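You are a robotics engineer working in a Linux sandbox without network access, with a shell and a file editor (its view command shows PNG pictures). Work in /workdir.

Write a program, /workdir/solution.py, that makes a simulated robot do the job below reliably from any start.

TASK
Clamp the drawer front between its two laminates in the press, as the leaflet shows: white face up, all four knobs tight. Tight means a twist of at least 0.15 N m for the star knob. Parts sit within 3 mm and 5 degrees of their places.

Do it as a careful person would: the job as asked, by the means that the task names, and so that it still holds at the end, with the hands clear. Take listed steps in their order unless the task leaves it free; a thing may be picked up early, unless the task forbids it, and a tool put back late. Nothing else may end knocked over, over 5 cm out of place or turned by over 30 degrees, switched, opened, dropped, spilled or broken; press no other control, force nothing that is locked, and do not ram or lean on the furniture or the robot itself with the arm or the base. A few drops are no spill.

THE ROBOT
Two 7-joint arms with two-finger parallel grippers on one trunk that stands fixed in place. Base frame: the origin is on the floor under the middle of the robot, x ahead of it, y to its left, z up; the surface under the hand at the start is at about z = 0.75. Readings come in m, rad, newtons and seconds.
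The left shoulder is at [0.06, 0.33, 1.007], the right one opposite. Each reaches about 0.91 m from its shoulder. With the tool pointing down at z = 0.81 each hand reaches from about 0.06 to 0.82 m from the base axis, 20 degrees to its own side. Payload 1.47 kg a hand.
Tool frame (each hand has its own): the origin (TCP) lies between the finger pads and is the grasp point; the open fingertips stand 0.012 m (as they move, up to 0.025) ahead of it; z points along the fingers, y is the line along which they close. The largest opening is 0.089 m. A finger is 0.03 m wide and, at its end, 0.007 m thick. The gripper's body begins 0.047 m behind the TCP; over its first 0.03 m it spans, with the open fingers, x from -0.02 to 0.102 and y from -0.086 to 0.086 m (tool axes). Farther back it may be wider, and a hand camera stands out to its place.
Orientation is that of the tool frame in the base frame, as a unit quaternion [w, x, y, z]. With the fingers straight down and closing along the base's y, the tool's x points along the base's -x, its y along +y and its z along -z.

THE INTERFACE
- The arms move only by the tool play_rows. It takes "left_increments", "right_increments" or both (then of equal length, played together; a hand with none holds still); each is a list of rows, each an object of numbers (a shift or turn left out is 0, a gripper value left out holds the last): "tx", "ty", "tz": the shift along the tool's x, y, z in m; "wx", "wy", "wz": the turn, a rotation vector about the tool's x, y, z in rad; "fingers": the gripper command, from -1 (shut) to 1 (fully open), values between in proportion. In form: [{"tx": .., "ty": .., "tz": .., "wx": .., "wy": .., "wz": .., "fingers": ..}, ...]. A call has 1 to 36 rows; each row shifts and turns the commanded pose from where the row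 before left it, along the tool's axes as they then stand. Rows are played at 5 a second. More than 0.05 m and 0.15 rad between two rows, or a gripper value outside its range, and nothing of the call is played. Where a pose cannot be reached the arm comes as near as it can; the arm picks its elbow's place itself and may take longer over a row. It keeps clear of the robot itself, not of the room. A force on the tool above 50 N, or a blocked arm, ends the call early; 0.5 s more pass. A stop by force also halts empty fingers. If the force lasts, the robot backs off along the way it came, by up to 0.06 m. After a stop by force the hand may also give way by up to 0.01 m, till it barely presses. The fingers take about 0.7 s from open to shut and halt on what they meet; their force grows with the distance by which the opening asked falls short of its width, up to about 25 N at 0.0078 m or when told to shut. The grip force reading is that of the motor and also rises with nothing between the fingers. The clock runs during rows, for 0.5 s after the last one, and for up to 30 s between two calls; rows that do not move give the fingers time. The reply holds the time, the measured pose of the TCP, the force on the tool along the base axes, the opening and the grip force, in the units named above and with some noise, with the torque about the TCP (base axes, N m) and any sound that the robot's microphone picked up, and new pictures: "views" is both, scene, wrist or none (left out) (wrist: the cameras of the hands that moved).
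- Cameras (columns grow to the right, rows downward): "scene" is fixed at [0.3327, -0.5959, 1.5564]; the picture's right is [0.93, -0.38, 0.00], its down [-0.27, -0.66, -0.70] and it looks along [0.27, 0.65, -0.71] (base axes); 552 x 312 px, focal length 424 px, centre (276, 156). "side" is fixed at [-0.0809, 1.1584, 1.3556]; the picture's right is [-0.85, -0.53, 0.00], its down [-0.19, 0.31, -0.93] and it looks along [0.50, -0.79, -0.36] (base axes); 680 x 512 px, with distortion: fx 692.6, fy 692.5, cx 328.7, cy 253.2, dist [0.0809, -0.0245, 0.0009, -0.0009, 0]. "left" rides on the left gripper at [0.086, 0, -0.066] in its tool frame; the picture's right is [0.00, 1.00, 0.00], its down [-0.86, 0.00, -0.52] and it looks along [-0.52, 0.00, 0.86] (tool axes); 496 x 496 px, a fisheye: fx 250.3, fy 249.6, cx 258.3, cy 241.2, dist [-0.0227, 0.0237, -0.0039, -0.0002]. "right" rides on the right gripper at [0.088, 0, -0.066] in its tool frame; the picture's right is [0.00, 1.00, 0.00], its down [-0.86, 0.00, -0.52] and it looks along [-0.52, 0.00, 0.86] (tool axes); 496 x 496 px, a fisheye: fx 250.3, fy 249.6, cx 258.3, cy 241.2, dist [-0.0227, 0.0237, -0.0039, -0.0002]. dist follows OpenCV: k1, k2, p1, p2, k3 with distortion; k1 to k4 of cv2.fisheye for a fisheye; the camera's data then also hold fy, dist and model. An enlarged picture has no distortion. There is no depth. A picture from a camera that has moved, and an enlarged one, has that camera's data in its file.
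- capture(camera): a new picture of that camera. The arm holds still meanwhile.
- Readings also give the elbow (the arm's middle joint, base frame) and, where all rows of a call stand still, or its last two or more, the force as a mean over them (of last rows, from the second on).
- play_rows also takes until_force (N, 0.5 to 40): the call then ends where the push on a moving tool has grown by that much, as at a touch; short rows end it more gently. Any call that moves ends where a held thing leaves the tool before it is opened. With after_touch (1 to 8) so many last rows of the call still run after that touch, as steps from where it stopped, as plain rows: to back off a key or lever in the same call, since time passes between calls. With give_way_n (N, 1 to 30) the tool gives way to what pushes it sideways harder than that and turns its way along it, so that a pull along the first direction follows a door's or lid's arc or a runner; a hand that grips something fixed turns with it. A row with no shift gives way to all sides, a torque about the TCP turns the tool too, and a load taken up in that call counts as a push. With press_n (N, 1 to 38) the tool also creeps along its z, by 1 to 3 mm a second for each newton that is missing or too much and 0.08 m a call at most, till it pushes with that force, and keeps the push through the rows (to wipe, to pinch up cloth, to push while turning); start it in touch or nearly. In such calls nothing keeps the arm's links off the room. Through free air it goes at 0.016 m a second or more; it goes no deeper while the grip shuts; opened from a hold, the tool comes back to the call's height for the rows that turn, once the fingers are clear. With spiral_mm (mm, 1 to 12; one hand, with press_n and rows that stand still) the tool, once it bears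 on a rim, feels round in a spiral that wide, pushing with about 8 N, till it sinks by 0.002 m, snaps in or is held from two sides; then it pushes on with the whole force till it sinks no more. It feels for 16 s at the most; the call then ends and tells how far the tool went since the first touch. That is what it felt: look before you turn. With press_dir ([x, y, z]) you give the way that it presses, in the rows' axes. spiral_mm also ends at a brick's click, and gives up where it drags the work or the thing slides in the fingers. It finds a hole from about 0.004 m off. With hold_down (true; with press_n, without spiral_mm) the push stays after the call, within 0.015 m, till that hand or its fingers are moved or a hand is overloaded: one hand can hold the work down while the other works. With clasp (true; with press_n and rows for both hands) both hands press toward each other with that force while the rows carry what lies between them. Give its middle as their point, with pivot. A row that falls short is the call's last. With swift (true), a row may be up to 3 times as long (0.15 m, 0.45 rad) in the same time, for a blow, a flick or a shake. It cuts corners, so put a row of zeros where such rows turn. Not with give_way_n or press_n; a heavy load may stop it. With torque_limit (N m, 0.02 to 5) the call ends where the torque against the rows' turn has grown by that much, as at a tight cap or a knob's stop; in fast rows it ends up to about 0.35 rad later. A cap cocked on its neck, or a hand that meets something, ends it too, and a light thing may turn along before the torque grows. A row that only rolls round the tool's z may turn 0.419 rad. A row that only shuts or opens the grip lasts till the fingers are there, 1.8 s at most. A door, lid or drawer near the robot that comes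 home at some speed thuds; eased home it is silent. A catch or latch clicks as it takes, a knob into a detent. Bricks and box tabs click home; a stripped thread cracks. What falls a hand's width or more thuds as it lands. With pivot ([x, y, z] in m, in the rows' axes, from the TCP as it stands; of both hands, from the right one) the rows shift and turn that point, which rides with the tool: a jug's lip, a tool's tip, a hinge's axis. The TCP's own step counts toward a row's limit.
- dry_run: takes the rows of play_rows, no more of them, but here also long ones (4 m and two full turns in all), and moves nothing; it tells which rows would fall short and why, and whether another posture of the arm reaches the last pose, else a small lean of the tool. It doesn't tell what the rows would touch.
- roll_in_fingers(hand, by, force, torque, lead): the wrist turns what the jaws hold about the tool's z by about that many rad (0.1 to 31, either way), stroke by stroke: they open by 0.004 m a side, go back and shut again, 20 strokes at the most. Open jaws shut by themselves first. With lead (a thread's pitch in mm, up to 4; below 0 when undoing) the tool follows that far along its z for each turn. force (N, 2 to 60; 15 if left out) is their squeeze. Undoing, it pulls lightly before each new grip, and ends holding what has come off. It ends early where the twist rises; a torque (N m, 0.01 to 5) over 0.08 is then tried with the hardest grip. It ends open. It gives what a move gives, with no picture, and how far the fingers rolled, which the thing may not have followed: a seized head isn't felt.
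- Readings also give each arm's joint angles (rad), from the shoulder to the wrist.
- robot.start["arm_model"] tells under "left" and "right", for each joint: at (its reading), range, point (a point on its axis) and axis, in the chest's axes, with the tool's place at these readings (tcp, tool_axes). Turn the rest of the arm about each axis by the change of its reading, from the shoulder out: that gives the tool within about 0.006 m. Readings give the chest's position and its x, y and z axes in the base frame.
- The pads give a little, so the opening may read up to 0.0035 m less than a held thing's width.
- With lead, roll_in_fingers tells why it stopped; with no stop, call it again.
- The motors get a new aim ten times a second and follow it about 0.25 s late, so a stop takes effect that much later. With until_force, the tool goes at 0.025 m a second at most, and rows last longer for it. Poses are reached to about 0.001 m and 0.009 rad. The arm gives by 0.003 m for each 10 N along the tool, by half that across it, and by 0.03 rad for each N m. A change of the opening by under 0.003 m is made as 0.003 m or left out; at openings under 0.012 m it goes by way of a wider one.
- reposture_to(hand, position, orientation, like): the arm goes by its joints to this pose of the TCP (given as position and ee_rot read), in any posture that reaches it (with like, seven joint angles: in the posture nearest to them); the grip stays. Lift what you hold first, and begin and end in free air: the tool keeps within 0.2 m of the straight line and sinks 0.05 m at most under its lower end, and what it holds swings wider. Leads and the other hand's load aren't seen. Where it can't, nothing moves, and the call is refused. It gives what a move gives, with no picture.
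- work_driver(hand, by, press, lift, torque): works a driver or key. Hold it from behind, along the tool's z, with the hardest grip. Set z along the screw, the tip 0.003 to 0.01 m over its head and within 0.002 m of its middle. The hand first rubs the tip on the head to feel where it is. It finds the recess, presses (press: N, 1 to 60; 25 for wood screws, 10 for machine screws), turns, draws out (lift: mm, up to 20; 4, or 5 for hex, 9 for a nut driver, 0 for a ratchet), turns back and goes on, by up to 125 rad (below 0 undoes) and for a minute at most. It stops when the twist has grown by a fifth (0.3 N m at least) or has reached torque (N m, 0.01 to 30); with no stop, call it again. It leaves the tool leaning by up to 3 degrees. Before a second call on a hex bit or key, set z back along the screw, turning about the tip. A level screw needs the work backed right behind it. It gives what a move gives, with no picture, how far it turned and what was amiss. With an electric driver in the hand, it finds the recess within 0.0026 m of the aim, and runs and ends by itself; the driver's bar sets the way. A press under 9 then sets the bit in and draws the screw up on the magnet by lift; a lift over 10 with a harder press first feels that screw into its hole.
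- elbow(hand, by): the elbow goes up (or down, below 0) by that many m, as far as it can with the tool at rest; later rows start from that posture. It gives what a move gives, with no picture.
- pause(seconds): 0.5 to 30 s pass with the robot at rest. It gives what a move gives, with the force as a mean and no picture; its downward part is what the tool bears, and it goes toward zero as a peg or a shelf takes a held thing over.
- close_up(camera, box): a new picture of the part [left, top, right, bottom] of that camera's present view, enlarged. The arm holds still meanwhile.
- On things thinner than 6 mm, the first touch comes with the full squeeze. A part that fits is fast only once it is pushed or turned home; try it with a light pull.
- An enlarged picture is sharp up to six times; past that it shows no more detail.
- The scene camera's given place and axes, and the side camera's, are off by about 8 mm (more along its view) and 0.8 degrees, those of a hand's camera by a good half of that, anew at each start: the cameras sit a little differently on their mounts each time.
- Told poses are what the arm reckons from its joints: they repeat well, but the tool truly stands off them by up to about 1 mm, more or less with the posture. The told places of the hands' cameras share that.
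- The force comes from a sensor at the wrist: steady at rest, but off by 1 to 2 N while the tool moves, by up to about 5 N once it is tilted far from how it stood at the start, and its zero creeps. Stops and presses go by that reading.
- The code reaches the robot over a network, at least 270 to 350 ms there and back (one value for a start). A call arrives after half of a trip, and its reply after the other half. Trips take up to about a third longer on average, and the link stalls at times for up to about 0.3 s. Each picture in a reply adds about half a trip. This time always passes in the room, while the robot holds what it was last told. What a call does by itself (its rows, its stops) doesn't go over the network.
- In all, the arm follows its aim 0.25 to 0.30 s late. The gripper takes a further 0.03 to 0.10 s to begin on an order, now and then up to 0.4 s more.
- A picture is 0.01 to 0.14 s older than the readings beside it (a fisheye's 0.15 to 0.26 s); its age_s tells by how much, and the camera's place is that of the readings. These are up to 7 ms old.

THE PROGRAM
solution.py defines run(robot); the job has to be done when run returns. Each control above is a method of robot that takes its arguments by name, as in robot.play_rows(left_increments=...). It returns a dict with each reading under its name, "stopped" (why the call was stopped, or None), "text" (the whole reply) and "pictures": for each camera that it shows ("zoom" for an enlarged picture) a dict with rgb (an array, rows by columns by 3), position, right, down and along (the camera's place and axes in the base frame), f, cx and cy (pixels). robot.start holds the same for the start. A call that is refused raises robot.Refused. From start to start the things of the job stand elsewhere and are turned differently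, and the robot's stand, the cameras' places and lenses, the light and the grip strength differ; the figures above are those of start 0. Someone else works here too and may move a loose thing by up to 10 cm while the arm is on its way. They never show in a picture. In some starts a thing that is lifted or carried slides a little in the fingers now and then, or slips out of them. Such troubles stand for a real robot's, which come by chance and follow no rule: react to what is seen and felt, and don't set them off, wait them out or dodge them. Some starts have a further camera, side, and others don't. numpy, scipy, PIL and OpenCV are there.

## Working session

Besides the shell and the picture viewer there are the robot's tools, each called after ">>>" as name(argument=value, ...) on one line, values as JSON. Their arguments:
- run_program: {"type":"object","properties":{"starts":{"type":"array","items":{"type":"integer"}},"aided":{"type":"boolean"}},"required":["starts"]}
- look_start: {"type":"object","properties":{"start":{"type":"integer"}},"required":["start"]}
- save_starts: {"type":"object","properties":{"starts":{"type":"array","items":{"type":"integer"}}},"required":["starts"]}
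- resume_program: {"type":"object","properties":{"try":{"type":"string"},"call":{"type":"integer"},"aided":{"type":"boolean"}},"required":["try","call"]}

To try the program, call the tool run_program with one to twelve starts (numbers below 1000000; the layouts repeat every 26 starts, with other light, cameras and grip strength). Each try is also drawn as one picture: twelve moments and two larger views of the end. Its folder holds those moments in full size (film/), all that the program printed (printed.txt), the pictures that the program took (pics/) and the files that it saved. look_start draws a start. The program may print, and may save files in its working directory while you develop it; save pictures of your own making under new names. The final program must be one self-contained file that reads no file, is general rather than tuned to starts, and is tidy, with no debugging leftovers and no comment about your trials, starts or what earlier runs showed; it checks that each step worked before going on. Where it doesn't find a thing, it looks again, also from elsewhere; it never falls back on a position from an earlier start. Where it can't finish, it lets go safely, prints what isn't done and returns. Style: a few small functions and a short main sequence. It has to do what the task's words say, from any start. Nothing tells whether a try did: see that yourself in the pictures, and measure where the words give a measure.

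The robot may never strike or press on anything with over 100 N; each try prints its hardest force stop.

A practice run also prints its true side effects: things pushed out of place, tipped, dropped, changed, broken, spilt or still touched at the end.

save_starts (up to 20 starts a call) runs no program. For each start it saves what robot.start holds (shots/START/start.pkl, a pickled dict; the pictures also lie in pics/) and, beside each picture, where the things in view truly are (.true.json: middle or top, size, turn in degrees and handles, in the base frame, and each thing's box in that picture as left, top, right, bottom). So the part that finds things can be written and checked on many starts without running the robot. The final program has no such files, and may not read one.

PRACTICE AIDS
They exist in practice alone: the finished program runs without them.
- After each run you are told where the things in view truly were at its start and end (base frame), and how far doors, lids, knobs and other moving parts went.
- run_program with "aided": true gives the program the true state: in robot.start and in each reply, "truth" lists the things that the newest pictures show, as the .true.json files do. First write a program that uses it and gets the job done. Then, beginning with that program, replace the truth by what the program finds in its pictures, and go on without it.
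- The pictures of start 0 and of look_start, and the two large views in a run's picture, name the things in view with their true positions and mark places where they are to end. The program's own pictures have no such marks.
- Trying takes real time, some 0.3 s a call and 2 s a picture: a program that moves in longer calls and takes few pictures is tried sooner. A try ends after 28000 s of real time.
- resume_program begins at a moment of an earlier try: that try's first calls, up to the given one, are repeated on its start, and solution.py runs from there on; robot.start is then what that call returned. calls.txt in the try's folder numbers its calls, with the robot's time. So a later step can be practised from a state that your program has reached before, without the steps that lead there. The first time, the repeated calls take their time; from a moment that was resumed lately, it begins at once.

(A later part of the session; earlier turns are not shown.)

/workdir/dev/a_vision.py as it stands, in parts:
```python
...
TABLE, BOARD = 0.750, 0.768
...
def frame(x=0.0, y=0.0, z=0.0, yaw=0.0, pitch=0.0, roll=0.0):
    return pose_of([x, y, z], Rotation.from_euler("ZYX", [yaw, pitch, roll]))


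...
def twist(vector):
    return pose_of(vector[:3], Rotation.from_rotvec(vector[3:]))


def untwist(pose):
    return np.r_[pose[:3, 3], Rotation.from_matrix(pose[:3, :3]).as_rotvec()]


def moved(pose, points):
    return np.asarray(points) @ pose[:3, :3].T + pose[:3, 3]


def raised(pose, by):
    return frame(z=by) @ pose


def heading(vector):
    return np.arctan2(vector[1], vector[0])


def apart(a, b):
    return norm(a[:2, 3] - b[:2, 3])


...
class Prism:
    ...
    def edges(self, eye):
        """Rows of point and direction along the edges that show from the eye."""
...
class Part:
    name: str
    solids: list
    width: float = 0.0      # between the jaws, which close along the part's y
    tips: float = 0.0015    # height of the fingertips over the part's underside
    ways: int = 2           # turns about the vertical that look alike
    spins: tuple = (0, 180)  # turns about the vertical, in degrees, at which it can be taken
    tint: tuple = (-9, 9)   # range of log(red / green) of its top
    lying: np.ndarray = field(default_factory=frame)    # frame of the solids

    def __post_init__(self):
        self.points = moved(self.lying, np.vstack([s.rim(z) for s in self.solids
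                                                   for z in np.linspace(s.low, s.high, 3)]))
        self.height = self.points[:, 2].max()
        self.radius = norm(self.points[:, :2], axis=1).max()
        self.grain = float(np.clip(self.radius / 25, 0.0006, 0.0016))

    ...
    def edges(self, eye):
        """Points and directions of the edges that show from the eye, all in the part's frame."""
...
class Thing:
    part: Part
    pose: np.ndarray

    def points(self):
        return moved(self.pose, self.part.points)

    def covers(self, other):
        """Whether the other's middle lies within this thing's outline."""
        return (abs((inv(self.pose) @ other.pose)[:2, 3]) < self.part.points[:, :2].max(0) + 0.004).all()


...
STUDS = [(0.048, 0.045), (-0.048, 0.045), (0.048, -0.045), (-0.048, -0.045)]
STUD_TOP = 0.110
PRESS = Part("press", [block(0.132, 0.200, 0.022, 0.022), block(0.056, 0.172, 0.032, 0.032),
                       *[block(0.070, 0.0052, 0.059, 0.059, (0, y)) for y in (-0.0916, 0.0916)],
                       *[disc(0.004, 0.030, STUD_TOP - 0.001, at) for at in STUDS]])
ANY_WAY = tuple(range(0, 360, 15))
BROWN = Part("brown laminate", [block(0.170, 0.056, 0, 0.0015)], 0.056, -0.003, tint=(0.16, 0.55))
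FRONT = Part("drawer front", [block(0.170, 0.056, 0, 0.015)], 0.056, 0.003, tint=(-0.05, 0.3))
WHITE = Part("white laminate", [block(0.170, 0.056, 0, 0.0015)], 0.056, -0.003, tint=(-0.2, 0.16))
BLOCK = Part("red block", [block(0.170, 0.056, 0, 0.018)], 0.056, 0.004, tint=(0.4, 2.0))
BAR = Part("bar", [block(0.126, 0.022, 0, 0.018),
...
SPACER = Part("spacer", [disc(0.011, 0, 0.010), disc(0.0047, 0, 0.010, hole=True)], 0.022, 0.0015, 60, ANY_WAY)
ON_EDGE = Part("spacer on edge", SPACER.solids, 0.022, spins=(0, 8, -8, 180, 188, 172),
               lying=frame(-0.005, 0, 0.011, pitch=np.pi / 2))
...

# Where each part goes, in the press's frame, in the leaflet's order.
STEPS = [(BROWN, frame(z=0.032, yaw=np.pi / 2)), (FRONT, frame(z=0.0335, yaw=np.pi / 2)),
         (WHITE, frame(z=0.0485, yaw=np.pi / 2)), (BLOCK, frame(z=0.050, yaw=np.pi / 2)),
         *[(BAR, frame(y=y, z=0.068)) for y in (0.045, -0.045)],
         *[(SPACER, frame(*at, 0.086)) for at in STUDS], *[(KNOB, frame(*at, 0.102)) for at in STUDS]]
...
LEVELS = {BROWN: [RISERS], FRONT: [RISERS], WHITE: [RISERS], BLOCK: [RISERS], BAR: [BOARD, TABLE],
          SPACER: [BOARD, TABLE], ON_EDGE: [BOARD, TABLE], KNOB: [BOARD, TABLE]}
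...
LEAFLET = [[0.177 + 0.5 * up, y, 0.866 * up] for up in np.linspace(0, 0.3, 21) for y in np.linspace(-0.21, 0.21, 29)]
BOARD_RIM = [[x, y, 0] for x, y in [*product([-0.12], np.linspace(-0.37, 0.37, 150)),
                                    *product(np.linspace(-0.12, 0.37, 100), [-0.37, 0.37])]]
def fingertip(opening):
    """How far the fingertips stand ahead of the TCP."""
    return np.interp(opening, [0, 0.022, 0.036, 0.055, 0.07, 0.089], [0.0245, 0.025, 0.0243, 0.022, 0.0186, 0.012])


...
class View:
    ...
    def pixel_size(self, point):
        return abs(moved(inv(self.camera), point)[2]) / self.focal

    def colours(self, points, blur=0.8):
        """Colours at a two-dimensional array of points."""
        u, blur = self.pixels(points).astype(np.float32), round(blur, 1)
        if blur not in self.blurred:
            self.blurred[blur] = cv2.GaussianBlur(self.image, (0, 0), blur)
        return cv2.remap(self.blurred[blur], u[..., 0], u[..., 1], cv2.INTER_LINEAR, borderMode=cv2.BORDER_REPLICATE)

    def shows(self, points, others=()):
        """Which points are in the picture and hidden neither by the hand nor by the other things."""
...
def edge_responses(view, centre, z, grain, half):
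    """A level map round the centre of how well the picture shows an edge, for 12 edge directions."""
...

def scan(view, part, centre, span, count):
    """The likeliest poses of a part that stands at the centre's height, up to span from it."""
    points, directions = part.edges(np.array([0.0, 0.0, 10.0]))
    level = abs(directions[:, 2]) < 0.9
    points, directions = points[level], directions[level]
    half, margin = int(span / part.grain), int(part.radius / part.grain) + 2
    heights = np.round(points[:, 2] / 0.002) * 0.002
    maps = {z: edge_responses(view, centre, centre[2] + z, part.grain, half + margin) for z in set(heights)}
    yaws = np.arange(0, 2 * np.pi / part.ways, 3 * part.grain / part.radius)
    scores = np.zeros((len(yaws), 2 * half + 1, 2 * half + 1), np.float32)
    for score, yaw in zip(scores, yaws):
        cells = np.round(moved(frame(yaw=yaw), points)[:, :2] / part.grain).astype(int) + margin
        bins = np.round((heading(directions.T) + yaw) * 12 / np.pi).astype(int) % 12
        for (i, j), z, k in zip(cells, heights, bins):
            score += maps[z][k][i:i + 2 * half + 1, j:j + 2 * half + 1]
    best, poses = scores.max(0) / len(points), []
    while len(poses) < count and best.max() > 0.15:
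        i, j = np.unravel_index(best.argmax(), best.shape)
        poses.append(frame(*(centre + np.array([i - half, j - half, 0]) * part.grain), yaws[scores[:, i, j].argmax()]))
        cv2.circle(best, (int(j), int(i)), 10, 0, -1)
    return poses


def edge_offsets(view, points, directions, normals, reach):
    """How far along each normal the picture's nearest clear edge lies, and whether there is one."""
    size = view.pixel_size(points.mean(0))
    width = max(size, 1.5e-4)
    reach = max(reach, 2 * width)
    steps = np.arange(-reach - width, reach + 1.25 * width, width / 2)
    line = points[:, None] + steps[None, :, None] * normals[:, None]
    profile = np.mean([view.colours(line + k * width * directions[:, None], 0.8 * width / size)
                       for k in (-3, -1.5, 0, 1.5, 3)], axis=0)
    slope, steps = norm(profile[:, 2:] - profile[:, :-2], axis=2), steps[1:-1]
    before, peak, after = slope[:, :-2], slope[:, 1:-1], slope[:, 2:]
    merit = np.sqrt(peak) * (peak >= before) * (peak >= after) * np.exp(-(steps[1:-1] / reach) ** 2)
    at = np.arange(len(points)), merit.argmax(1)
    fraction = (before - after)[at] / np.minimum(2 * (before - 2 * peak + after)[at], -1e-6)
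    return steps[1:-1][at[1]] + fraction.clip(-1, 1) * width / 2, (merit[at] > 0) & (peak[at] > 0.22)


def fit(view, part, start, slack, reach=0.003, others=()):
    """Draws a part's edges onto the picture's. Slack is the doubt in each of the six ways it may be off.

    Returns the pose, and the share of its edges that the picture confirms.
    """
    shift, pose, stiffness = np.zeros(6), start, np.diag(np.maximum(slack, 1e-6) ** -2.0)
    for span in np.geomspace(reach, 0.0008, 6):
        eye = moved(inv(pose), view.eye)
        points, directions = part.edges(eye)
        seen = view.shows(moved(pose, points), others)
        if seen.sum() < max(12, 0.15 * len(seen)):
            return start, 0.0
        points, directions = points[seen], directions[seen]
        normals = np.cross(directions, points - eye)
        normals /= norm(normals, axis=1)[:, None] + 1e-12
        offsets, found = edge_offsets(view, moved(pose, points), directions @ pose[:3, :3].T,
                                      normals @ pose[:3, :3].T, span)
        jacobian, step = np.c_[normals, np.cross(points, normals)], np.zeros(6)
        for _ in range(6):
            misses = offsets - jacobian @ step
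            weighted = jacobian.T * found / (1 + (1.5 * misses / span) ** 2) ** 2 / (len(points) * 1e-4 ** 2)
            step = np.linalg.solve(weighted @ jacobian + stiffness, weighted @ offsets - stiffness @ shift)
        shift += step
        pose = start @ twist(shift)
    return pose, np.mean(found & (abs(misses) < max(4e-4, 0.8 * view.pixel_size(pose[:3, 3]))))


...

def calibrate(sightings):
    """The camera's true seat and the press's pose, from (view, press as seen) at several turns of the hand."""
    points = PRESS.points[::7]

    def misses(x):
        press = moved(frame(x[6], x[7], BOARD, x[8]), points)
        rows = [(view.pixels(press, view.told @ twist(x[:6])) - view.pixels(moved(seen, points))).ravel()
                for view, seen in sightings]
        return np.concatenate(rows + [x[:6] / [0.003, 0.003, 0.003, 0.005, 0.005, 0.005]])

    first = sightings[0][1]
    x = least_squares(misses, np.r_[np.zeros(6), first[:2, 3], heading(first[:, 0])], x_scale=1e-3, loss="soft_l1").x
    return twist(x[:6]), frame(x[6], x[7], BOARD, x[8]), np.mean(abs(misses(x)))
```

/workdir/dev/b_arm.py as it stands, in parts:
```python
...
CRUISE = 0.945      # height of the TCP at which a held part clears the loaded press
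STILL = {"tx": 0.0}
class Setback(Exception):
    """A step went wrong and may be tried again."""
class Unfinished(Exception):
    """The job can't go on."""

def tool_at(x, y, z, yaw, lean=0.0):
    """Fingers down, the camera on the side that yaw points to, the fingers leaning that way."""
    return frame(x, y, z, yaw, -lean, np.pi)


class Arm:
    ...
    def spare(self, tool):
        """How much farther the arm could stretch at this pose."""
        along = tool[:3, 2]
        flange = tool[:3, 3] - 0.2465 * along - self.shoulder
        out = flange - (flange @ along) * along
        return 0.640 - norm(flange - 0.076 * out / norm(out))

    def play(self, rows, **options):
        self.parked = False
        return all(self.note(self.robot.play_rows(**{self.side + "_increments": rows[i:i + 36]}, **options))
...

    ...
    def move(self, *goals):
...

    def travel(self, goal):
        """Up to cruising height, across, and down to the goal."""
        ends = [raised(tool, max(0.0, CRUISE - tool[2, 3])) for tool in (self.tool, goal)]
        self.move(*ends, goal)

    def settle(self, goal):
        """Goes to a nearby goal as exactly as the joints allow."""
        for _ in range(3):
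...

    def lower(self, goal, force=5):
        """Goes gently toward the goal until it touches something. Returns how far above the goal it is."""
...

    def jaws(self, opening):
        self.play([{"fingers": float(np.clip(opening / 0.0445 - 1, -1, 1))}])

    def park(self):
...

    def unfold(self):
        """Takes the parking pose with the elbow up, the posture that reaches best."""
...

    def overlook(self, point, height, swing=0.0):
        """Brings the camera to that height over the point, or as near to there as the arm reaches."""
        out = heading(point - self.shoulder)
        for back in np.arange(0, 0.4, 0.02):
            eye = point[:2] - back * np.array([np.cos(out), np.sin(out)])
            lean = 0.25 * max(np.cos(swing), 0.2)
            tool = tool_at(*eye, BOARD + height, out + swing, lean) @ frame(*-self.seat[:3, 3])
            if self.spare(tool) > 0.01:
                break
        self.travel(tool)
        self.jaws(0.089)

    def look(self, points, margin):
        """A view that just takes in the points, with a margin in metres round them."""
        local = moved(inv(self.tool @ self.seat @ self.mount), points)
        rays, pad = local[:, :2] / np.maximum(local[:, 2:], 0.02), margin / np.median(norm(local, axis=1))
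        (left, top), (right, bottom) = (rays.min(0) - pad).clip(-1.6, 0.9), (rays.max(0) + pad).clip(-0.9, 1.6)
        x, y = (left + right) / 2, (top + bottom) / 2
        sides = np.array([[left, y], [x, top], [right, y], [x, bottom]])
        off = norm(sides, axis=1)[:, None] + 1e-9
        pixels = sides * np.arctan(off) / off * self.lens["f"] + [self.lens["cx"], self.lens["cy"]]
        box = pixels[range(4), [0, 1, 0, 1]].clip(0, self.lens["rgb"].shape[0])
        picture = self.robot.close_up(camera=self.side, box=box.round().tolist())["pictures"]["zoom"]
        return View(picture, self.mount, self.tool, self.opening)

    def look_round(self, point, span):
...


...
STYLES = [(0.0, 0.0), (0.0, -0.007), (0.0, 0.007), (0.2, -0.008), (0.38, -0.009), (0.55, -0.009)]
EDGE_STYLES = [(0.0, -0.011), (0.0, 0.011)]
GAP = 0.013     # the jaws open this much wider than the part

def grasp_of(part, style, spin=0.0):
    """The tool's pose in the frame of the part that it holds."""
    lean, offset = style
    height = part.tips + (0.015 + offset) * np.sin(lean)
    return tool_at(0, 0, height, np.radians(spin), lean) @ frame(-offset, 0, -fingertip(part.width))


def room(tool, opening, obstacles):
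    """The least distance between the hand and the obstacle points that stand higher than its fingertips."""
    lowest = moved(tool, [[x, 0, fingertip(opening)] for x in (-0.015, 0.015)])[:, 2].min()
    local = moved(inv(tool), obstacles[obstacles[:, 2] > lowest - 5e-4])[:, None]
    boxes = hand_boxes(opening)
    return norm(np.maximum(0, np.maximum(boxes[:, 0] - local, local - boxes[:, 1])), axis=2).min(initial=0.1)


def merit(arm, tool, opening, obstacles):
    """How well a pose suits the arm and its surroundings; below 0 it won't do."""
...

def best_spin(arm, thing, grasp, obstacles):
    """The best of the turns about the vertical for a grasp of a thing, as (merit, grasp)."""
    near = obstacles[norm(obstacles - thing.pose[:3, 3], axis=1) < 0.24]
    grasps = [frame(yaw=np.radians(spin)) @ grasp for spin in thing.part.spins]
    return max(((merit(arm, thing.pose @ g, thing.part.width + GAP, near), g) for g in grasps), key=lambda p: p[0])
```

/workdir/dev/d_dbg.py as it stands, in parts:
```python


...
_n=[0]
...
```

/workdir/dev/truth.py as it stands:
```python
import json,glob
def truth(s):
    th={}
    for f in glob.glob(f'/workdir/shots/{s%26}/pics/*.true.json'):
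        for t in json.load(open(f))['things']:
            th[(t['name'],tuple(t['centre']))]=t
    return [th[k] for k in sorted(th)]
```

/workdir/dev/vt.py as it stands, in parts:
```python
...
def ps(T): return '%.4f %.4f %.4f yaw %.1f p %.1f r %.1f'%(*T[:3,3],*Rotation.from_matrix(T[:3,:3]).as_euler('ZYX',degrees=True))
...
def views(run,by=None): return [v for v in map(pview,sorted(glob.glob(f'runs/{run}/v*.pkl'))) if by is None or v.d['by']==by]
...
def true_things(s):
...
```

View /workdir/v/m1.png

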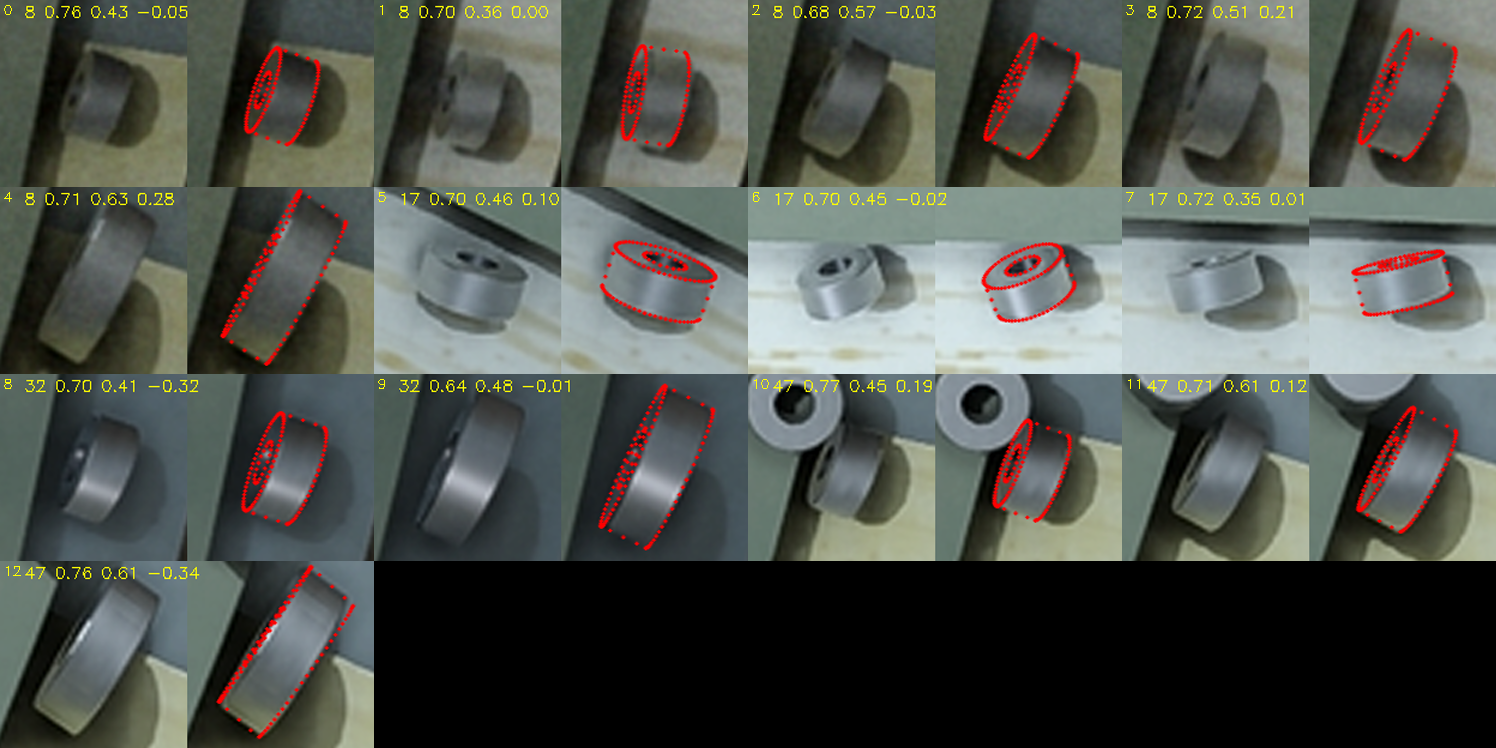

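```bash
cd /workdir; cat > dev/t7.py <<'E'
from vt import *
R={p:[] for p in (BROWN,FRONT,WHITE,BLOCK)}
for run in [r[5:] for r in sorted(glob.glob('runs/01[01]_start*'))]:
    s=int(run.split('start')[1]); TT=true_things(s); py=[t for t in TT if t.part is BLOCK][0].pose[1,3]+.16
    ref={}
    for v in views(run,'calibrate_arm'):
        P=moved(frame(.595,py,BOARD),[[x,y,0] for x in (-.1,-.09,.09,.1) for y in np.linspace(-.1,.1,15)]); P=P[v.shows(P)]
        ref.setdefault(v.d['side'],[]).append(v.colours(P[None],2.)[0])
    ref={k:np.median(np.vstack(c),0) for k,c in ref.items()}
    print(s,{k:(c**2).round() for k,c in ref.items()})
    for v in views(run,'review'):
        for t in TT:
            if t.part in R:
                top=moved(t.pose,t.part.points*[.7,.7,0]+[0,0,t.part.height]); top=top[v.shows(top)]
                if len(top)>200:
                    c=2*np.log(np.median(v.colours(top[None],2.)[0],0)/ref[v.d['side']]); R[t.part].append([c[0]-c[1],c[2]-c[1],c[1]])
for p,c in R.items(): print(p.name,len(c),np.min(c,0).round(2),np.median(c,0).round(2),np.max(c,0).round(2))
E
python3 dev/t7.py
```

```text
17 {'right': array([125., 147., 139.], dtype=float32), 'left': array([112., 135., 125.], dtype=float32)}
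8 {'right': array([84., 96., 82.], dtype=float32), 'left': array([106., 120., 102.], dtype=float32)}
27 {'right': array([118., 132., 121.], dtype=float32), 'left': array([104., 117., 108.], dtype=float32)}
32 {'right': array([ 92., 108., 102.], dtype=float32), 'left': array([105., 124., 113.], dtype=float32)}
38 {'right': array([125., 135., 120.], dtype=float32), 'left': array([119., 133., 118.], dtype=float32)}
39 {'right': array([133., 151., 139.], dtype=float32), 'left': array([136., 150., 136.], dtype=float32)}
40 {'right': array([129., 142., 122.], dtype=float32), 'left': array([118., 135., 119.], dtype=float32)}
47 {'right': array([116., 135., 126.], dtype=float32), 'left': array([109., 129., 116.], dtype=float32)}
48 {'right': array([117., 130., 112.], dtype=float32), 'left': array([138., 153., 137.], dtype=float32)}
50 {'right': array([107., 126., 112.], dtype=float32), 'left': array([116., 136., 123.], dtype=float32)}
brown laminate 40 [ 0.28 -0.12 -0.7 ] [ 0.36 -0.05 -0.41] [ 0.42  0.01 -0.22]
drawer front 28 [ 0.17 -0.06  0.07] [ 0.19 -0.04  0.36] [ 0.21 -0.02  0.47]
white laminate 29 [0.06 0.08 0.36] [0.09 0.14 0.53] [0.14 0.17 0.68]
red block 24 [ 0.63 -0.04 -0.58] [ 0.7  -0.02 -0.32] [ 0.77  0.   -0.18]
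```

```bash
cd /workdir; python3 - <<'E'
s=open('dev/a_vision.py').read()
# colours
s=s.replace('''    tint: tuple = (-9, 9)   # range of log(red / green) of its top
''','')
for t in (', tint=(0.16, 0.55)',', tint=(-0.05, 0.3)',', tint=(-0.2, 0.16)',', tint=(0.4, 2.0)'): s=s.replace(t,'')
s=s.replace('''# Where each part goes,''','''COLOURS = {BROWN: (111, 89, 74), FRONT: (199, 191, 163), WHITE: (220, 231, 238), BLOCK: (170, 99, 88)}

# Where each part goes,''')
s=s.replace('''BROWN = Part(''','''LOADED_PRESS = Part("press without its bed", PRESS.solids[:1] + PRESS.solids[2:])
BROWN = Part(''')
s=s.replace('''    pose: np.ndarray

    def points''','''    pose: np.ndarray
    score: float = 1.0

    def points''')
a=s.index('def scan('); b=s.index('def edge_offsets')
s=s[:a]+'''def scan(view, part, centre, span, count):
    """The likeliest poses of a part that stands at the centre's height, up to span from it."""
    half, margin, maps = int(span / part.grain), int(part.radius / part.grain) + 2, {}
    yaws = np.arange(0, 2 * np.pi / part.ways, 3 * part.grain / part.radius)
    scores = np.zeros((len(yaws), 2 * half + 1, 2 * half + 1), np.float32)
    ray = (centre - view.eye) / (centre - view.eye)[2]
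    for score, yaw in zip(scores, yaws):
        turn = frame(yaw=yaw)
        if part is ON_EDGE and abs(ray @ turn[:3, 0]) < 0.25:
            continue
        points, directions = (moved(turn, x) for x in part.edges(moved(inv(turn), view.eye - centre)))
        directions = directions - directions[:, 2:] * ray
        clear = norm(directions, axis=1) > 0.2
        cells = np.round(points[clear] / [part.grain, part.grain, 0.002]).astype(int) + [margin, margin, 0]
        for (i, j, level), k in zip(cells, np.round(heading(directions[clear].T) * 12 / np.pi).astype(int) % 12):
            if level not in maps:
                maps[level] = edge_responses(view, centre, centre[2] + 0.002 * level, part.grain, half + margin)
            score += maps[level][k][i:i + 2 * half + 1, j:j + 2 * half + 1]
        score /= len(cells)
    best, poses = scores.max(0), []
    while len(poses) < count and best.max() > 0.15:
        i, j = np.unravel_index(best.argmax(), best.shape)
        poses.append(frame(*(centre + np.array([i - half, j - half, 0]) * part.grain), yaws[scores[:, i, j].argmax()]))
        cv2.circle(best, (int(j), int(i)), 10, 0, -1)
    return poses


def edges_in(view, part, pose, others):
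    """A part's edge points that the view shows, with the picture's directions along and across the edges."""
    points, along = part.edges(moved(inv(pose), view.eye))
    points, along = moved(pose, points), along @ pose[:3, :3].T
    seen = view.shows(points, others)
    seen &= seen.sum() > max(12, 0.15 * len(seen))
    rays = points[seen] - view.eye
    across = np.cross(along[seen], rays)
    along = np.cross(rays, across)
    return points[seen], *(x / (norm(x, axis=1)[:, None] + 1e-12) for x in (along, across))


'''+s[b:]
a=s.index('def fit('); b=s.index('def calibrate')
s=s[:a]+'''def agreement(view, thing, others=()):
    """How well the picture shows a thing's edges: on the whole, and along their weakest stretch. 1 is best."""
    points, along, across = edges_in(view, thing.part, thing.pose, others)
    if not len(points):
        return 0.0, 0.0
    size = view.pixel_size(points.mean(0))
    width = max(size, 2e-4)
    grid = [points + width * (i * across + j * along) for i in range(-2, 3) for j in range(-2, 3)]
    patch = view.colours(np.array(grid), 0.8 * width / size).reshape(5, 5, -1, 3)
    a = np.average(((patch[2:, 1:-1] - patch[:-2, 1:-1]) ** 2).sum(3).mean(1), 0, [1, 2, 1])
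    b = np.average(((patch[1:-1, 2:] - patch[1:-1, :-2]) ** 2).sum(3).mean(1), 0, [1, 2, 1])
    each, stretch = (a - b) / (a + b + 0.1), max(3, len(points) // 6)
    return each.mean(), np.convolve(each, np.ones(stretch) / stretch, "valid").min()


def fit(view, part, start, slack, reach=0.003, others=()):
    """Draws a part's edges onto the picture's. Slack is the doubt in each of the six ways the start may be off."""
    shift, pose, stiffness = np.zeros(6), start, np.diag(np.array(slack) ** -2.0)
    for span in np.geomspace(reach, 0.0008, 6):
        points, along, across = edges_in(view, part, pose, others)
        if not len(points):
            break
        offsets, found = edge_offsets(view, points, along, across, span)
        across = across @ pose[:3, :3]
        jacobian, step = np.c_[across, np.cross(moved(inv(pose), points), across)], np.zeros(6)
        for _ in range(6):
            misses = offsets - jacobian @ step
            weighted = jacobian.T * found / (1 + (1.5 * misses / span) ** 2) ** 2 / (len(points) * 1e-4 ** 2)
            step = np.linalg.solve(weighted @ jacobian + stiffness, weighted @ offsets - stiffness @ shift)
        shift += step
        pose = start @ twist(shift)
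    return Thing(part, pose, agreement(view, Thing(part, pose), others)[0])


def colour_fits(view, thing):
    """Whether the top of a slab looks more like its own kind than like the other slabs."""
    if thing.part not in COLOURS:
        return True
    top = moved(thing.pose, thing.part.points * [0.7, 0.7, 0] + [0, 0, thing.part.height])
    seen = np.median(view.colours(top[None], 2.0)[0], axis=0) ** 2 + 1

    def unlike(part):
        red, green, blue = np.log(seen / COLOURS[part])
        return norm([red - green, blue - green, 0.15 * green])

    return min(COLOURS, key=unlike) is thing.part


def detect(view, part, centre, span, count=3):
    """Things of one part that lie at the centre's height, the clearest first."""
    found = []
    for start in scan(view, part, centre, span, count):
        thing = fit(view, part, start, [0.005, 0.005, 0.0004, 0.002, 0.002, 0.2], 2.5 * part.grain)
        thing.pose, thing.score = frame(*thing.pose[:2, 3], centre[2], heading(thing.pose[:, 0])), np.mean(agreement(view, thing))
        if thing.score > (0.5 if part.radius > 0.03 else 0.4) and view.shows(thing.points()).mean() > 0.9 and colour_fits(view, thing):
            found.append(thing)
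    return sorted(found, key=lambda thing: -thing.score)


def spot_press(view, centre, span):
    """The press as a camera sees it whose seat on the hand is not yet known, or None."""
    fits = [fit(view, PRESS, start, [0.01, 0.01, 0.01, 0.01, 0.01, 0.05], 0.005)
            for z in (-0.006, 0.0, 0.006) for start in scan(view, PRESS, np.r_[centre[:2], BOARD + z], span, 1)]
    best = max(fits, key=lambda thing: thing.score, default=None)
    if best is None or best.score < 0.55:
        return None
    return best.pose if best.pose[0, 0] > 0 else best.pose @ frame(yaw=np.pi)


'''+s[b:]
open('dev/a_vision.py','w').write(s)

s=open('dev/b_arm.py').read()
a=s.index('    def overlook'); b=s.index('    def look(')
s=s[:a]+'''    def overlook(self, point, height, swing=0.0, aside=0.0):
        """Brings the camera to that height over the point, or aside of it, as nearly as the arm reaches."""
        out = heading(point - self.shoulder)
        lean = 0.0 if aside else 0.25 * max(np.cos(swing), 0.2)
        for back in np.arange(0, 0.4, 0.02):
            eye = point[:2] + aside * level_unit(out + swing) - back * level_unit(out)
            tool = tool_at(*eye, BOARD + height, out + swing, lean) @ frame(*-self.seat[:3, 3])
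            tool = tool @ frame(yaw=self.swing(tool) - np.clip(self.swing(tool), -2.8, 2.8))
            if self.spare(tool) > 0.01:
                break
        self.travel(tool, 0.089)

'''+s[b:]
s=s.replace('''def tool_at(''','''def level_unit(angle):
    return np.array([np.cos(angle), np.sin(angle)])


def fingers(opening):
    return {"fingers": float(np.clip(opening / 0.0445 - 1, -1, 1))}


def tool_at(''')
s=s.replace('''        self.play([{"fingers": float(np.clip(opening / 0.0445 - 1, -1, 1))}])''','''        self.play([fingers(opening)])''')
s=s.replace('''    def travel(self, goal):
        """Up to cruising height, across, and down to the goal."""
        ends = [raised(tool, max(0.0, CRUISE - tool[2, 3])) for tool in (self.tool, goal)]
        self.move(*ends, goal)
''','''    def travel(self, goal, opening=None):
        """Up to cruising height, across, and down to the goal."""
        ends = [raised(tool, max(0.0, CRUISE - tool[2, 3])) for tool in (self.tool, goal)]
        self.move(*ends, goal)
        if opening is not None and abs(opening - self.opening) > 0.002:
            self.jaws(opening)
''')
s=s.replace('''    def jaws(''','''    def feel_in(self):
        """Feels round for the way on, where a hole has come down beside its stud."""
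        self.play([STILL] * 5, press_n=8, spiral_mm=4, press_dir=(-self.tool[2, :3]).tolist())

    def jaws(''')
a=s.index('def grasp_of'); b=s.index('def room')
s=s[:a]+'''def grasp_of(part, style):
    """The tool's pose in the frame of the part that it holds."""
    lean, offset = style
    height = part.tips + (0.015 + offset) * np.sin(lean)
    return tool_at(0, 0, height, 0, lean) @ frame(-offset, 0, -fingertip(part.width))


'''+s[b:]
a=s.index('def best_spin')
s=s[:a]+'''def best_spin(arm, thing, grasp, obstacles):
    """The best of the turns about the vertical for a grasp of a thing, as (merit, turn)."""
    near = obstacles[norm(obstacles - thing.pose[:3, 3], axis=1) < 0.24]
    turns = [frame(yaw=np.radians(spin)) for spin in thing.part.spins]
    merits = [merit(arm, thing.pose @ turn @ grasp, thing.part.width + GAP, near) for turn in turns]
    return max(merits), turns[int(np.argmax(merits))]
'''
open('dev/b_arm.py','w').write(s)
E
cat > dev/c_job.py <<'E'


# ---------------------------------------------------------------- finding things

class Bench:
    """The arms, and what is known of the press and the parts."""

    def __init__(self, robot):
        self.arms = [Arm(robot, "left"), Arm(robot, "right")]
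        self.press = None
        self.loose, self.doubted = [], []
        self.fitted = []    # their poses are in the press's frame

    def use(self, arm):
        for other in self.arms:
            if other is not arm:
                other.park()
        return arm

    def nearest_arm(self, point):
        return self.use(min(self.arms, key=lambda arm: norm((point - arm.shoulder)[:2]) + 0.03 * arm.parked))

    def stack(self):
        return [Thing(thing.part, self.press @ thing.pose) for thing in self.fitted]

    def obstacles(self, but=None):
        things = [Thing(PRESS, self.press), *self.stack(), *self.loose]
        return np.vstack([moved(self.press, LEAFLET + BOARD_RIM)] + [t.points()[::2] for t in things if t is not but])

    def at_hand(self, part):
        return [thing for thing in self.loose if thing.part.solids is part.solids]

    def missing(self, part):
        return sum(kind.solids is part.solids for kind, _ in STEPS[len(self.fitted):]) - len(self.at_hand(part))

    def may_lie(self, thing):
        """Whether there is something to lie on at the thing's place and height."""
        x, y, _ = moved(inv(self.press), thing.pose[:3, 3])
        on_board, in_press = -0.12 < x < 0.37 and abs(y) < 0.37, abs(x) < 0.07 and abs(y) < 0.105
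        return on_board == (thing.pose[2, 3] > TABLE + 0.005) and not in_press


def find_press(bench):
    for x, y in product((0.60, 0.48, 0.72), (0.12, 0.30, -0.06, -0.24, 0.48, -0.42)):
        point = np.array([x, y, BOARD])
        arm = bench.nearest_arm(point)
        arm.overlook(point, 0.33)
        bench.press = spot_press(arm.look_round(point, 0.23), point, 0.14)
        if bench.press is not None:
            return
    raise Unfinished("the press wasn't found")


def calibrate_arm(bench, arm):
    """Finds how the hand's camera sits, by looking at the press from several places and turns of the hand."""
    sightings = []
    for swing, y in ((2.1, 0), (1.1, 0), (0, 0.06), (0, -0.06), (-1.1, 0), (-2.1, 0), (-1.6, 0), (-0.5, 0), (0.5, 0), (1.6, 0)):
        bench.use(arm).overlook(moved(bench.press, [0, y, 0]), 0.26, swing)
        view = arm.look(moved(bench.press, PRESS.points), 0.02)
        seen = spot_press(view, bench.press[:3, 3], 0.04)
        if seen is not None:
            sightings.append((view, seen))
        if len(sightings) == 6:
            break
    if len(sightings) < 3:
        raise Unfinished(f"the {arm.side} camera doesn't make out the press")
    arm.mount, bench.press, _ = calibrate(sightings)


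def review(bench, point, slant=None):
    """Looks at the area round a point, from above or on a slant from that side, and notes what lies there."""
    arm = bench.nearest_arm(point)
    parts = [part for part in LEVELS if bench.missing(part) + len(bench.at_hand(part))]
    if slant is None:
        arm.overlook(point, 0.27)
        span, parts = 0.16, [part for part in parts if part is not ON_EDGE]
    else:
        arm.overlook(point, 0.26, slant * arm.sign, 0.17)
        span = 0.11
    view = arm.look_round(point, span)
    found = [thing for part in parts for z in LEVELS[part]
             for thing in detect(view, part, np.r_[point[:2], z], span, 6) if bench.may_lie(thing)
             and (thing.score > 0.7 or not any(d.part is part and apart(d.pose, thing.pose) < 0.005 for d in bench.doubted))]
    known, bench.loose = sorted(bench.loose + found, key=lambda thing: -thing.score), []
    for thing in known:
        if not any(thing.covers(other) or other.covers(thing) for other in bench.loose):
            bench.loose.append(thing)


def tiles(bench):
    return [moved(bench.press, [x, y, 0]) for k, y in enumerate((0.28, 0.12, -0.06, -0.22, -0.37))
            for x in (-0.11, 0.01, 0.13)[::(-1) ** k]]


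def hunt(bench, part, near):
    """Looks from ever farther places and other sides until all things of a part are found."""
    places = sorted(tiles(bench), key=lambda point: norm(point - near))
    looks = [(near, None)] + [(point, slant) for point in places for slant in (None, 1.7, 2.7, -2.2)]
    for point, slant in looks:
        if bench.missing(part) <= 0:
            return
        review(bench, point, slant)


# ---------------------------------------------------------------- moving things

def free_spot(bench, part):
    """A place on the table in front of the board where one hand can leave a part for the other."""
    spots = [bench.press @ frame(-0.175, y, TABLE - BOARD, np.pi / 2) for y in (-0.05, 0.03, 0.11, -0.13)]
    others = np.vstack([[9, 9, 0]] + [thing.points() for thing in bench.loose])
    return max(spots, key=lambda spot: min(norm((others - spot[:3, 3])[:, :2], axis=1).min(), part.radius + 0.06))


def choose(bench, part, seat):
    """The arm, thing and grasp to go on with, and whether that grasp also serves for fitting the thing."""
    plans, obstacles = [], bench.obstacles()
    for arm, style in product(bench.arms, STYLES + EDGE_STYLES):
        fitting = best_spin(arm, Thing(part, bench.press @ seat), grasp_of(part, style), obstacles)[0]
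        for thing in bench.at_hand(part):
            if (thing.part is ON_EDGE) != (style in EDGE_STYLES):
                continue
            grasp = grasp_of(thing.part, style)
            taking, turn = best_spin(arm, thing, grasp, bench.obstacles(but=thing))
            direct = fitting > 0 and thing.part is part
            if taking > 0:
                plans.append((taking + direct * (fitting + 5) - 15 * abs(style[1]) - 90 * max(0, style[1] - 0.01) * 10,
                              arm, thing, turn @ grasp, direct))
    if not plans:
        bench.loose = [thing for thing in bench.loose if thing not in bench.at_hand(part)]
        raise Setback(f"no {part.name} can be taken")
    return max(plans, key=lambda plan: plan[0])[1:]


def look_again(bench, arm, thing):
    """Renews a thing's pose from just above it."""
    found = detect(arm.look(thing.points(), 0.025), thing.part, thing.pose[:3, 3], 0.02)
    if not found:
        bench.loose.remove(thing)
        bench.doubted.append(thing)
        raise Setback(f"the {thing.part.name} isn't where it was seen")
    period = 2 * np.pi / thing.part.ways
    turn = heading((inv(thing.pose) @ found[0].pose)[:, 0])
    thing.pose = found[0].pose @ frame(yaw=-period * round(turn / period))


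def holds(arm, part):
    return abs(arm.opening - part.width) < 0.0045


def pick(bench, arm, thing, grasp):
    part = thing.part
    bench.use(arm).travel(raised(thing.pose @ grasp, 0.055), part.width + GAP)
    look_again(bench, arm, thing)
    tool = thing.pose @ grasp
    if merit(arm, tool, part.width + GAP, bench.obstacles(but=thing)) < 0:
        raise Setback(f"the {part.name} needs another grasp")
    arm.settle(raised(tool, 0.035))
    bench.loose.remove(thing)
    if arm.lower(tool) > 0.002:
        raise Setback(f"the fingers met something on their way to the {part.name}")
    arm.jaws(part.width - 0.009)
    if not holds(arm, part):
        raise Setback(f"the fingers didn't get the {part.name}")
    arm.move(raised(arm.tool, 0.02))


def let_go(arm, part):
    arm.jaws(part.width + 0.011)
    arm.move(raised(arm.tool, 0.055))


def in_hand(arm, part, grasp):
    """The grasp as it really is."""
    expected = Thing(part, arm.tool @ inv(grasp))
    view = arm.look(expected.points(), 0.012)
    held = fit(view, part, expected.pose, [0.004, 0.004, 0.001, 0.02, 0.02, 0.05], 0.003)
    if held.score < 0.5 or not holds(arm, part):
        raise Setback(f"the {part.name} isn't in the hand as it was taken")
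    return inv(held.pose) @ arm.tool


def set_down(bench, arm, part, grasp, spot):
    """Leaves the held part at a spot. A spacer that stood on edge is tipped, so that it falls flat."""
    if part is ON_EDGE:
        tool = tool_at(*spot[:3, 3], heading(spot[:3, 3] - arm.shoulder), 0.8 if inv(grasp)[0, 3] < 0 else -0.55)
        tool = raised(tool, spot[2, 3] - moved(tool @ inv(grasp), part.points)[:, 2].min())
        thing = Thing(SPACER, frame(*(tool @ inv(grasp))[:2, 3], spot[2, 3]))
    else:
        thing = Thing(part, spot @ best_spin(arm, Thing(part, spot), grasp, bench.obstacles())[1])
        tool = thing.pose @ grasp
    arm.travel(raised(tool, 0.025))
    arm.lower(raised(tool, -0.003), 3)
    let_go(arm, part)
    bench.loose.append(thing)


def sight_press(bench, arm, held=()):
    """Renews the press's pose as this hand sees it from where it is."""
    view = arm.look(moved(bench.press, PRESS.points), 0.005)
    seen = fit(view, LOADED_PRESS, bench.press, [0.002, 0.002, 0.0005, 0.002, 0.002, 0.01], 0.003, [*held, *bench.stack()])
    if seen.score > 0.45:
        bench.press = seen.pose


def insert(bench, arm, part, grasp, seat):
    """Lowers the held part into its seat, given in the press's frame, and lets go of it there."""
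    seat = seat @ best_spin(arm, Thing(part, bench.press @ seat), grasp, bench.obstacles())[1]
    arm.travel(raised(bench.press @ seat @ grasp, STUD_TOP + 0.016 - seat[2, 3]))
    grasp = in_hand(arm, part, grasp)
    sight_press(bench, arm, [Thing(part, arm.tool @ inv(grasp))])
    goal = bench.press @ seat @ grasp
    entry = (GUIDE_TOP if part in COLOURS else STUD_TOP) - seat[2, 3]
    arm.move(raised(goal, entry + 0.012))
    arm.settle(raised(goal, entry + 0.004))
    for _ in range(5):
        short = arm.lower(raised(goal, -0.002)) - 0.002
        if short > entry - 0.003 and part not in COLOURS:
            arm.feel_in()
            short = arm.tool[2, 3] - goal[2, 3]
        if not holds(arm, part):
            raise Setback(f"the {part.name} left the fingers")
        if short < 0.0015 + max(0.0, -part.tips):
            let_go(arm, part)
            return seat
        goal[:2, 3] = arm.tool[:2, 3]
    raise Setback(f"the {part.name} doesn't go down to its seat")


def confirm(bench, arm, part, seat):
    """Checks by eye that a part lies in its seat, and notes it as fitted."""
    meant = Thing(part, bench.press @ seat)
    view = arm.look(meant.points(), 0.012)
    seen = fit(view, part, meant.pose, [0.002, 0.002, 0.001, 0.01, 0.01, 0.1], 0.002, [Thing(PRESS, bench.press)])
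    if seen.score < 0.5 or norm((seen.pose - meant.pose)[:3, 3]) > 0.003 or not colour_fits(view, seen):
        raise Setback(f"the {part.name} isn't seen in its seat")
    bench.fitted.append(Thing(part, seat))


def install(bench, part, seat):
    near = np.mean([thing.pose[:3, 3] for thing in bench.at_hand(part)] or [bench.press[:3, 3]], axis=0)
    for _ in range(10):
        try:
            hunt(bench, part, near)
            arm, thing, grasp, direct = choose(bench, part, seat)
            near = thing.pose[:3, 3]
            pick(bench, arm, thing, grasp)
            if direct:
                confirm(bench, arm, part, insert(bench, arm, part, grasp, seat))
                return
            set_down(bench, arm, thing.part, grasp, free_spot(bench, part))
        except Setback as setback:
            print(f"Trying again: {setback}.")
            raise Unfinished(str(setback))
    raise Unfinished(f"the {part.name} couldn't be fitted")
E
sed -i 's/^STUD_TOP = 0.110/STUD_TOP, GUIDE_TOP = 0.110, 0.059/' dev/a_vision.py
cat >> dev/d_dbg.py <<'E'
def wrap(owner,name,after):
    f=getattr(owner,name) if owner else globals()[name]
    def g(*a,**k):
        r=f(*a,**k); after(r,*a,**k); return r
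    setattr(owner,name,g) if owner else globals().__setitem__(name,g)
_LOG=open('log.txt','w')
def log(*a): print(*a,file=_LOG,flush=True)
def mm(T): return str((untwist(T)*[1e3,1e3,1e3,57.3,57.3,57.3]).round(1))
import sys as _sys
def caller(n=3): return _sys._getframe(n).f_code.co_name
def _a(r,view,part,start,*a,**k):
    if caller() not in('detect','spot_press','<listcomp>'): log('   fit',caller(),'v%d'%view.n,part.name,'%.2f'%r.score,mm(inv(start)@r.pose),ps(r.pose))
wrap(None,'fit',_a)
def _a(r,view,part,centre,*a,**k):
    if r or caller()=='look_again': log('   det',caller(),'v%d'%view.n,part.name,['%.2f'%t.score+ps(t.pose)[:28] for t in r])
wrap(None,'detect',_a)
wrap(None,'choose',lambda r,b,part,seat:log('PLAN t%.0f'%r[0].reply['t'],part.name,seat[:3,3],r[0].side,r[1].part.name,ps(r[1].pose),'tool',ps(r[1].pose@r[2]),'direct',r[3]))
wrap(Arm,'lower',lambda r,s,g,*a:log('   lower',caller(),'left %.1f'%(r*1e3),'xy',((s.tool-g)[:2,3]*1e3).round(1),s.reply[s.side+'_force'],s.opening,(s.reply['stopped'] or '')[:60]))
wrap(Arm,'settle',lambda r,s,g:log('   settle',mm(inv(g)@s.tool),'swing %.2f spare %.3f'%(s.swing(g),s.spare(g)),s.reply[s.side+'_joint angles']))
wrap(Arm,'feel_in',lambda r,s:log('   SPIRAL',s.reply['stopped'],[l for l in s.reply['text'].split('\n') if 'since' in l]))
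def _a(r,s,reply):
    ex={k:v for k,v in reply.items() if not any(k.endswith(e) for e in ('position','ee_rot','force','torque','width','angles','elbow','axes')) and k not in('t','text','pictures','truth','stopped','arm_model')}
    if ex or (reply['stopped'] and 'touch' not in reply['stopped'] and 'grown' not in reply['stopped']): log('   !! t%.0f'%reply['t'],s.side,ps(s.tool),s.opening,str(ex)[:300],reply['stopped'])
wrap(Arm,'note',_a)
E
cat > dev/e2.py <<'E'
def run(robot):
    t0=_time.time()
    bench=Bench(robot)
    for arm in bench.arms: arm.unfold()
    find_press(bench)
    for arm in bench.arms[::-1]: calibrate_arm(bench,arm)
    for p in tiles(bench): review(bench,p)
    for t in sorted(bench.loose,key=lambda t:t.part.name): log('KNOWN',t.part.name,ps(t.pose),'%.2f'%t.score)
    try:
        for part,seat in STEPS: install(bench,part,seat)
    except Unfinished as e: print('UNFINISHED',e,len(bench.fitted))
    print('real %.0f'%(_time.time()-t0))
E
cat > mk.sh <<'E'
cat dev/a_vision.py dev/b_arm.py dev/c_job.py dev/d_dbg.py dev/${1:-e2}.py > solution.py; python3 -c "import solution"; rm -f log.txt
E
sh mk.sh
cat > dev/t8.py <<'E'
from vt import *
for run in ('010_start8','011_start50','011_start48'):
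    for v in views(run,'calibrate_arm')[::2]+views(run,'find_press'):
        c=v.d['points']
        print([round(fit(v,PRESS,st,[0.01, 0.01, 0.01, 0.01, 0.01, 0.05], 0.005).score,2) for z in (-0.006,0,0.006) for st in scan(v,PRESS,np.r_[c[:2],BOARD+z],.12,2)])
E
python3 dev/t8.py
```

```text
[np.float64(0.65), np.float64(0.19), np.float64(0.65), np.float64(0.24), np.float64(0.66), np.float64(0.25)]
[np.float64(0.66), np.float64(0.15), np.float64(0.66), np.float64(0.19), np.float64(0.5), np.float64(0.29)]
[np.float64(0.71), np.float64(0.28), np.float64(0.71), np.float64(0.21), np.float64(0.71), np.float64(0.28)]
[np.float64(0.66), np.float64(0.25), np.float64(0.66), np.float64(0.21), np.float64(0.63), np.float64(0.31)]
[np.float64(0.67), np.float64(0.29), np.float64(0.67), np.float64(0.18), np.float64(0.48), np.float64(0.29)]
[np.float64(0.62), np.float64(0.25), np.float64(0.62), np.float64(0.23), np.float64(0.45), np.float64(0.29)]
[np.float64(0.68), np.float64(0.31), np.float64(0.68), np.float64(0.2), np.float64(0.56), np.float64(0.31)]
[np.float64(0.57), np.float64(0.2), np.float64(0.64), np.float64(0.25), np.float64(0.49), np.float64(0.29)]
[np.float64(0.66), np.float64(0.25), np.float64(0.66), np.float64(0.28), np.float64(0.66), np.float64(0.26)]
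[np.float64(0.66), np.float64(0.24), np.float64(0.66), np.float64(0.21), np.float64(0.67), np.float64(0.3)]
[np.float64(0.66), np.float64(0.22), np.float64(0.67), np.float64(0.23), np.float64(0.57), np.float64(0.22)]
[np.float64(0.63), np.float64(0.22), np.float64(0.63), np.float64(0.16), np.float64(0.61), np.float64(0.16)]
[np.float64(0.68), np.float64(0.23), np.float64(0.68), np.float64(0.18), np.float64(0.5), np.float64(0.3)]
[np.float64(0.64), np.float64(0.13), np.float64(0.65), np.float64(0.17), np.float64(0.48), np.float64(0.17)]
[np.float64(0.68), np.float64(0.18), np.float64(0.68), np.float64(0.2), np.float64(0.68), np.float64(0.2)]
[np.float64(0.68), np.float64(0.19), np.float64(0.68), np.float64(0.24), np.float64(0.68), np.float64(0.18)]
[np.float64(0.68), np.float64(0.28), np.float64(0.68), np.float64(0.25), np.float64(0.68), np.float64(0.26)]
[np.float64(0.45), np.float64(0.3), np.float64(0.6), np.float64(0.26), np.float64(0.6), np.float64(0.22)]
```

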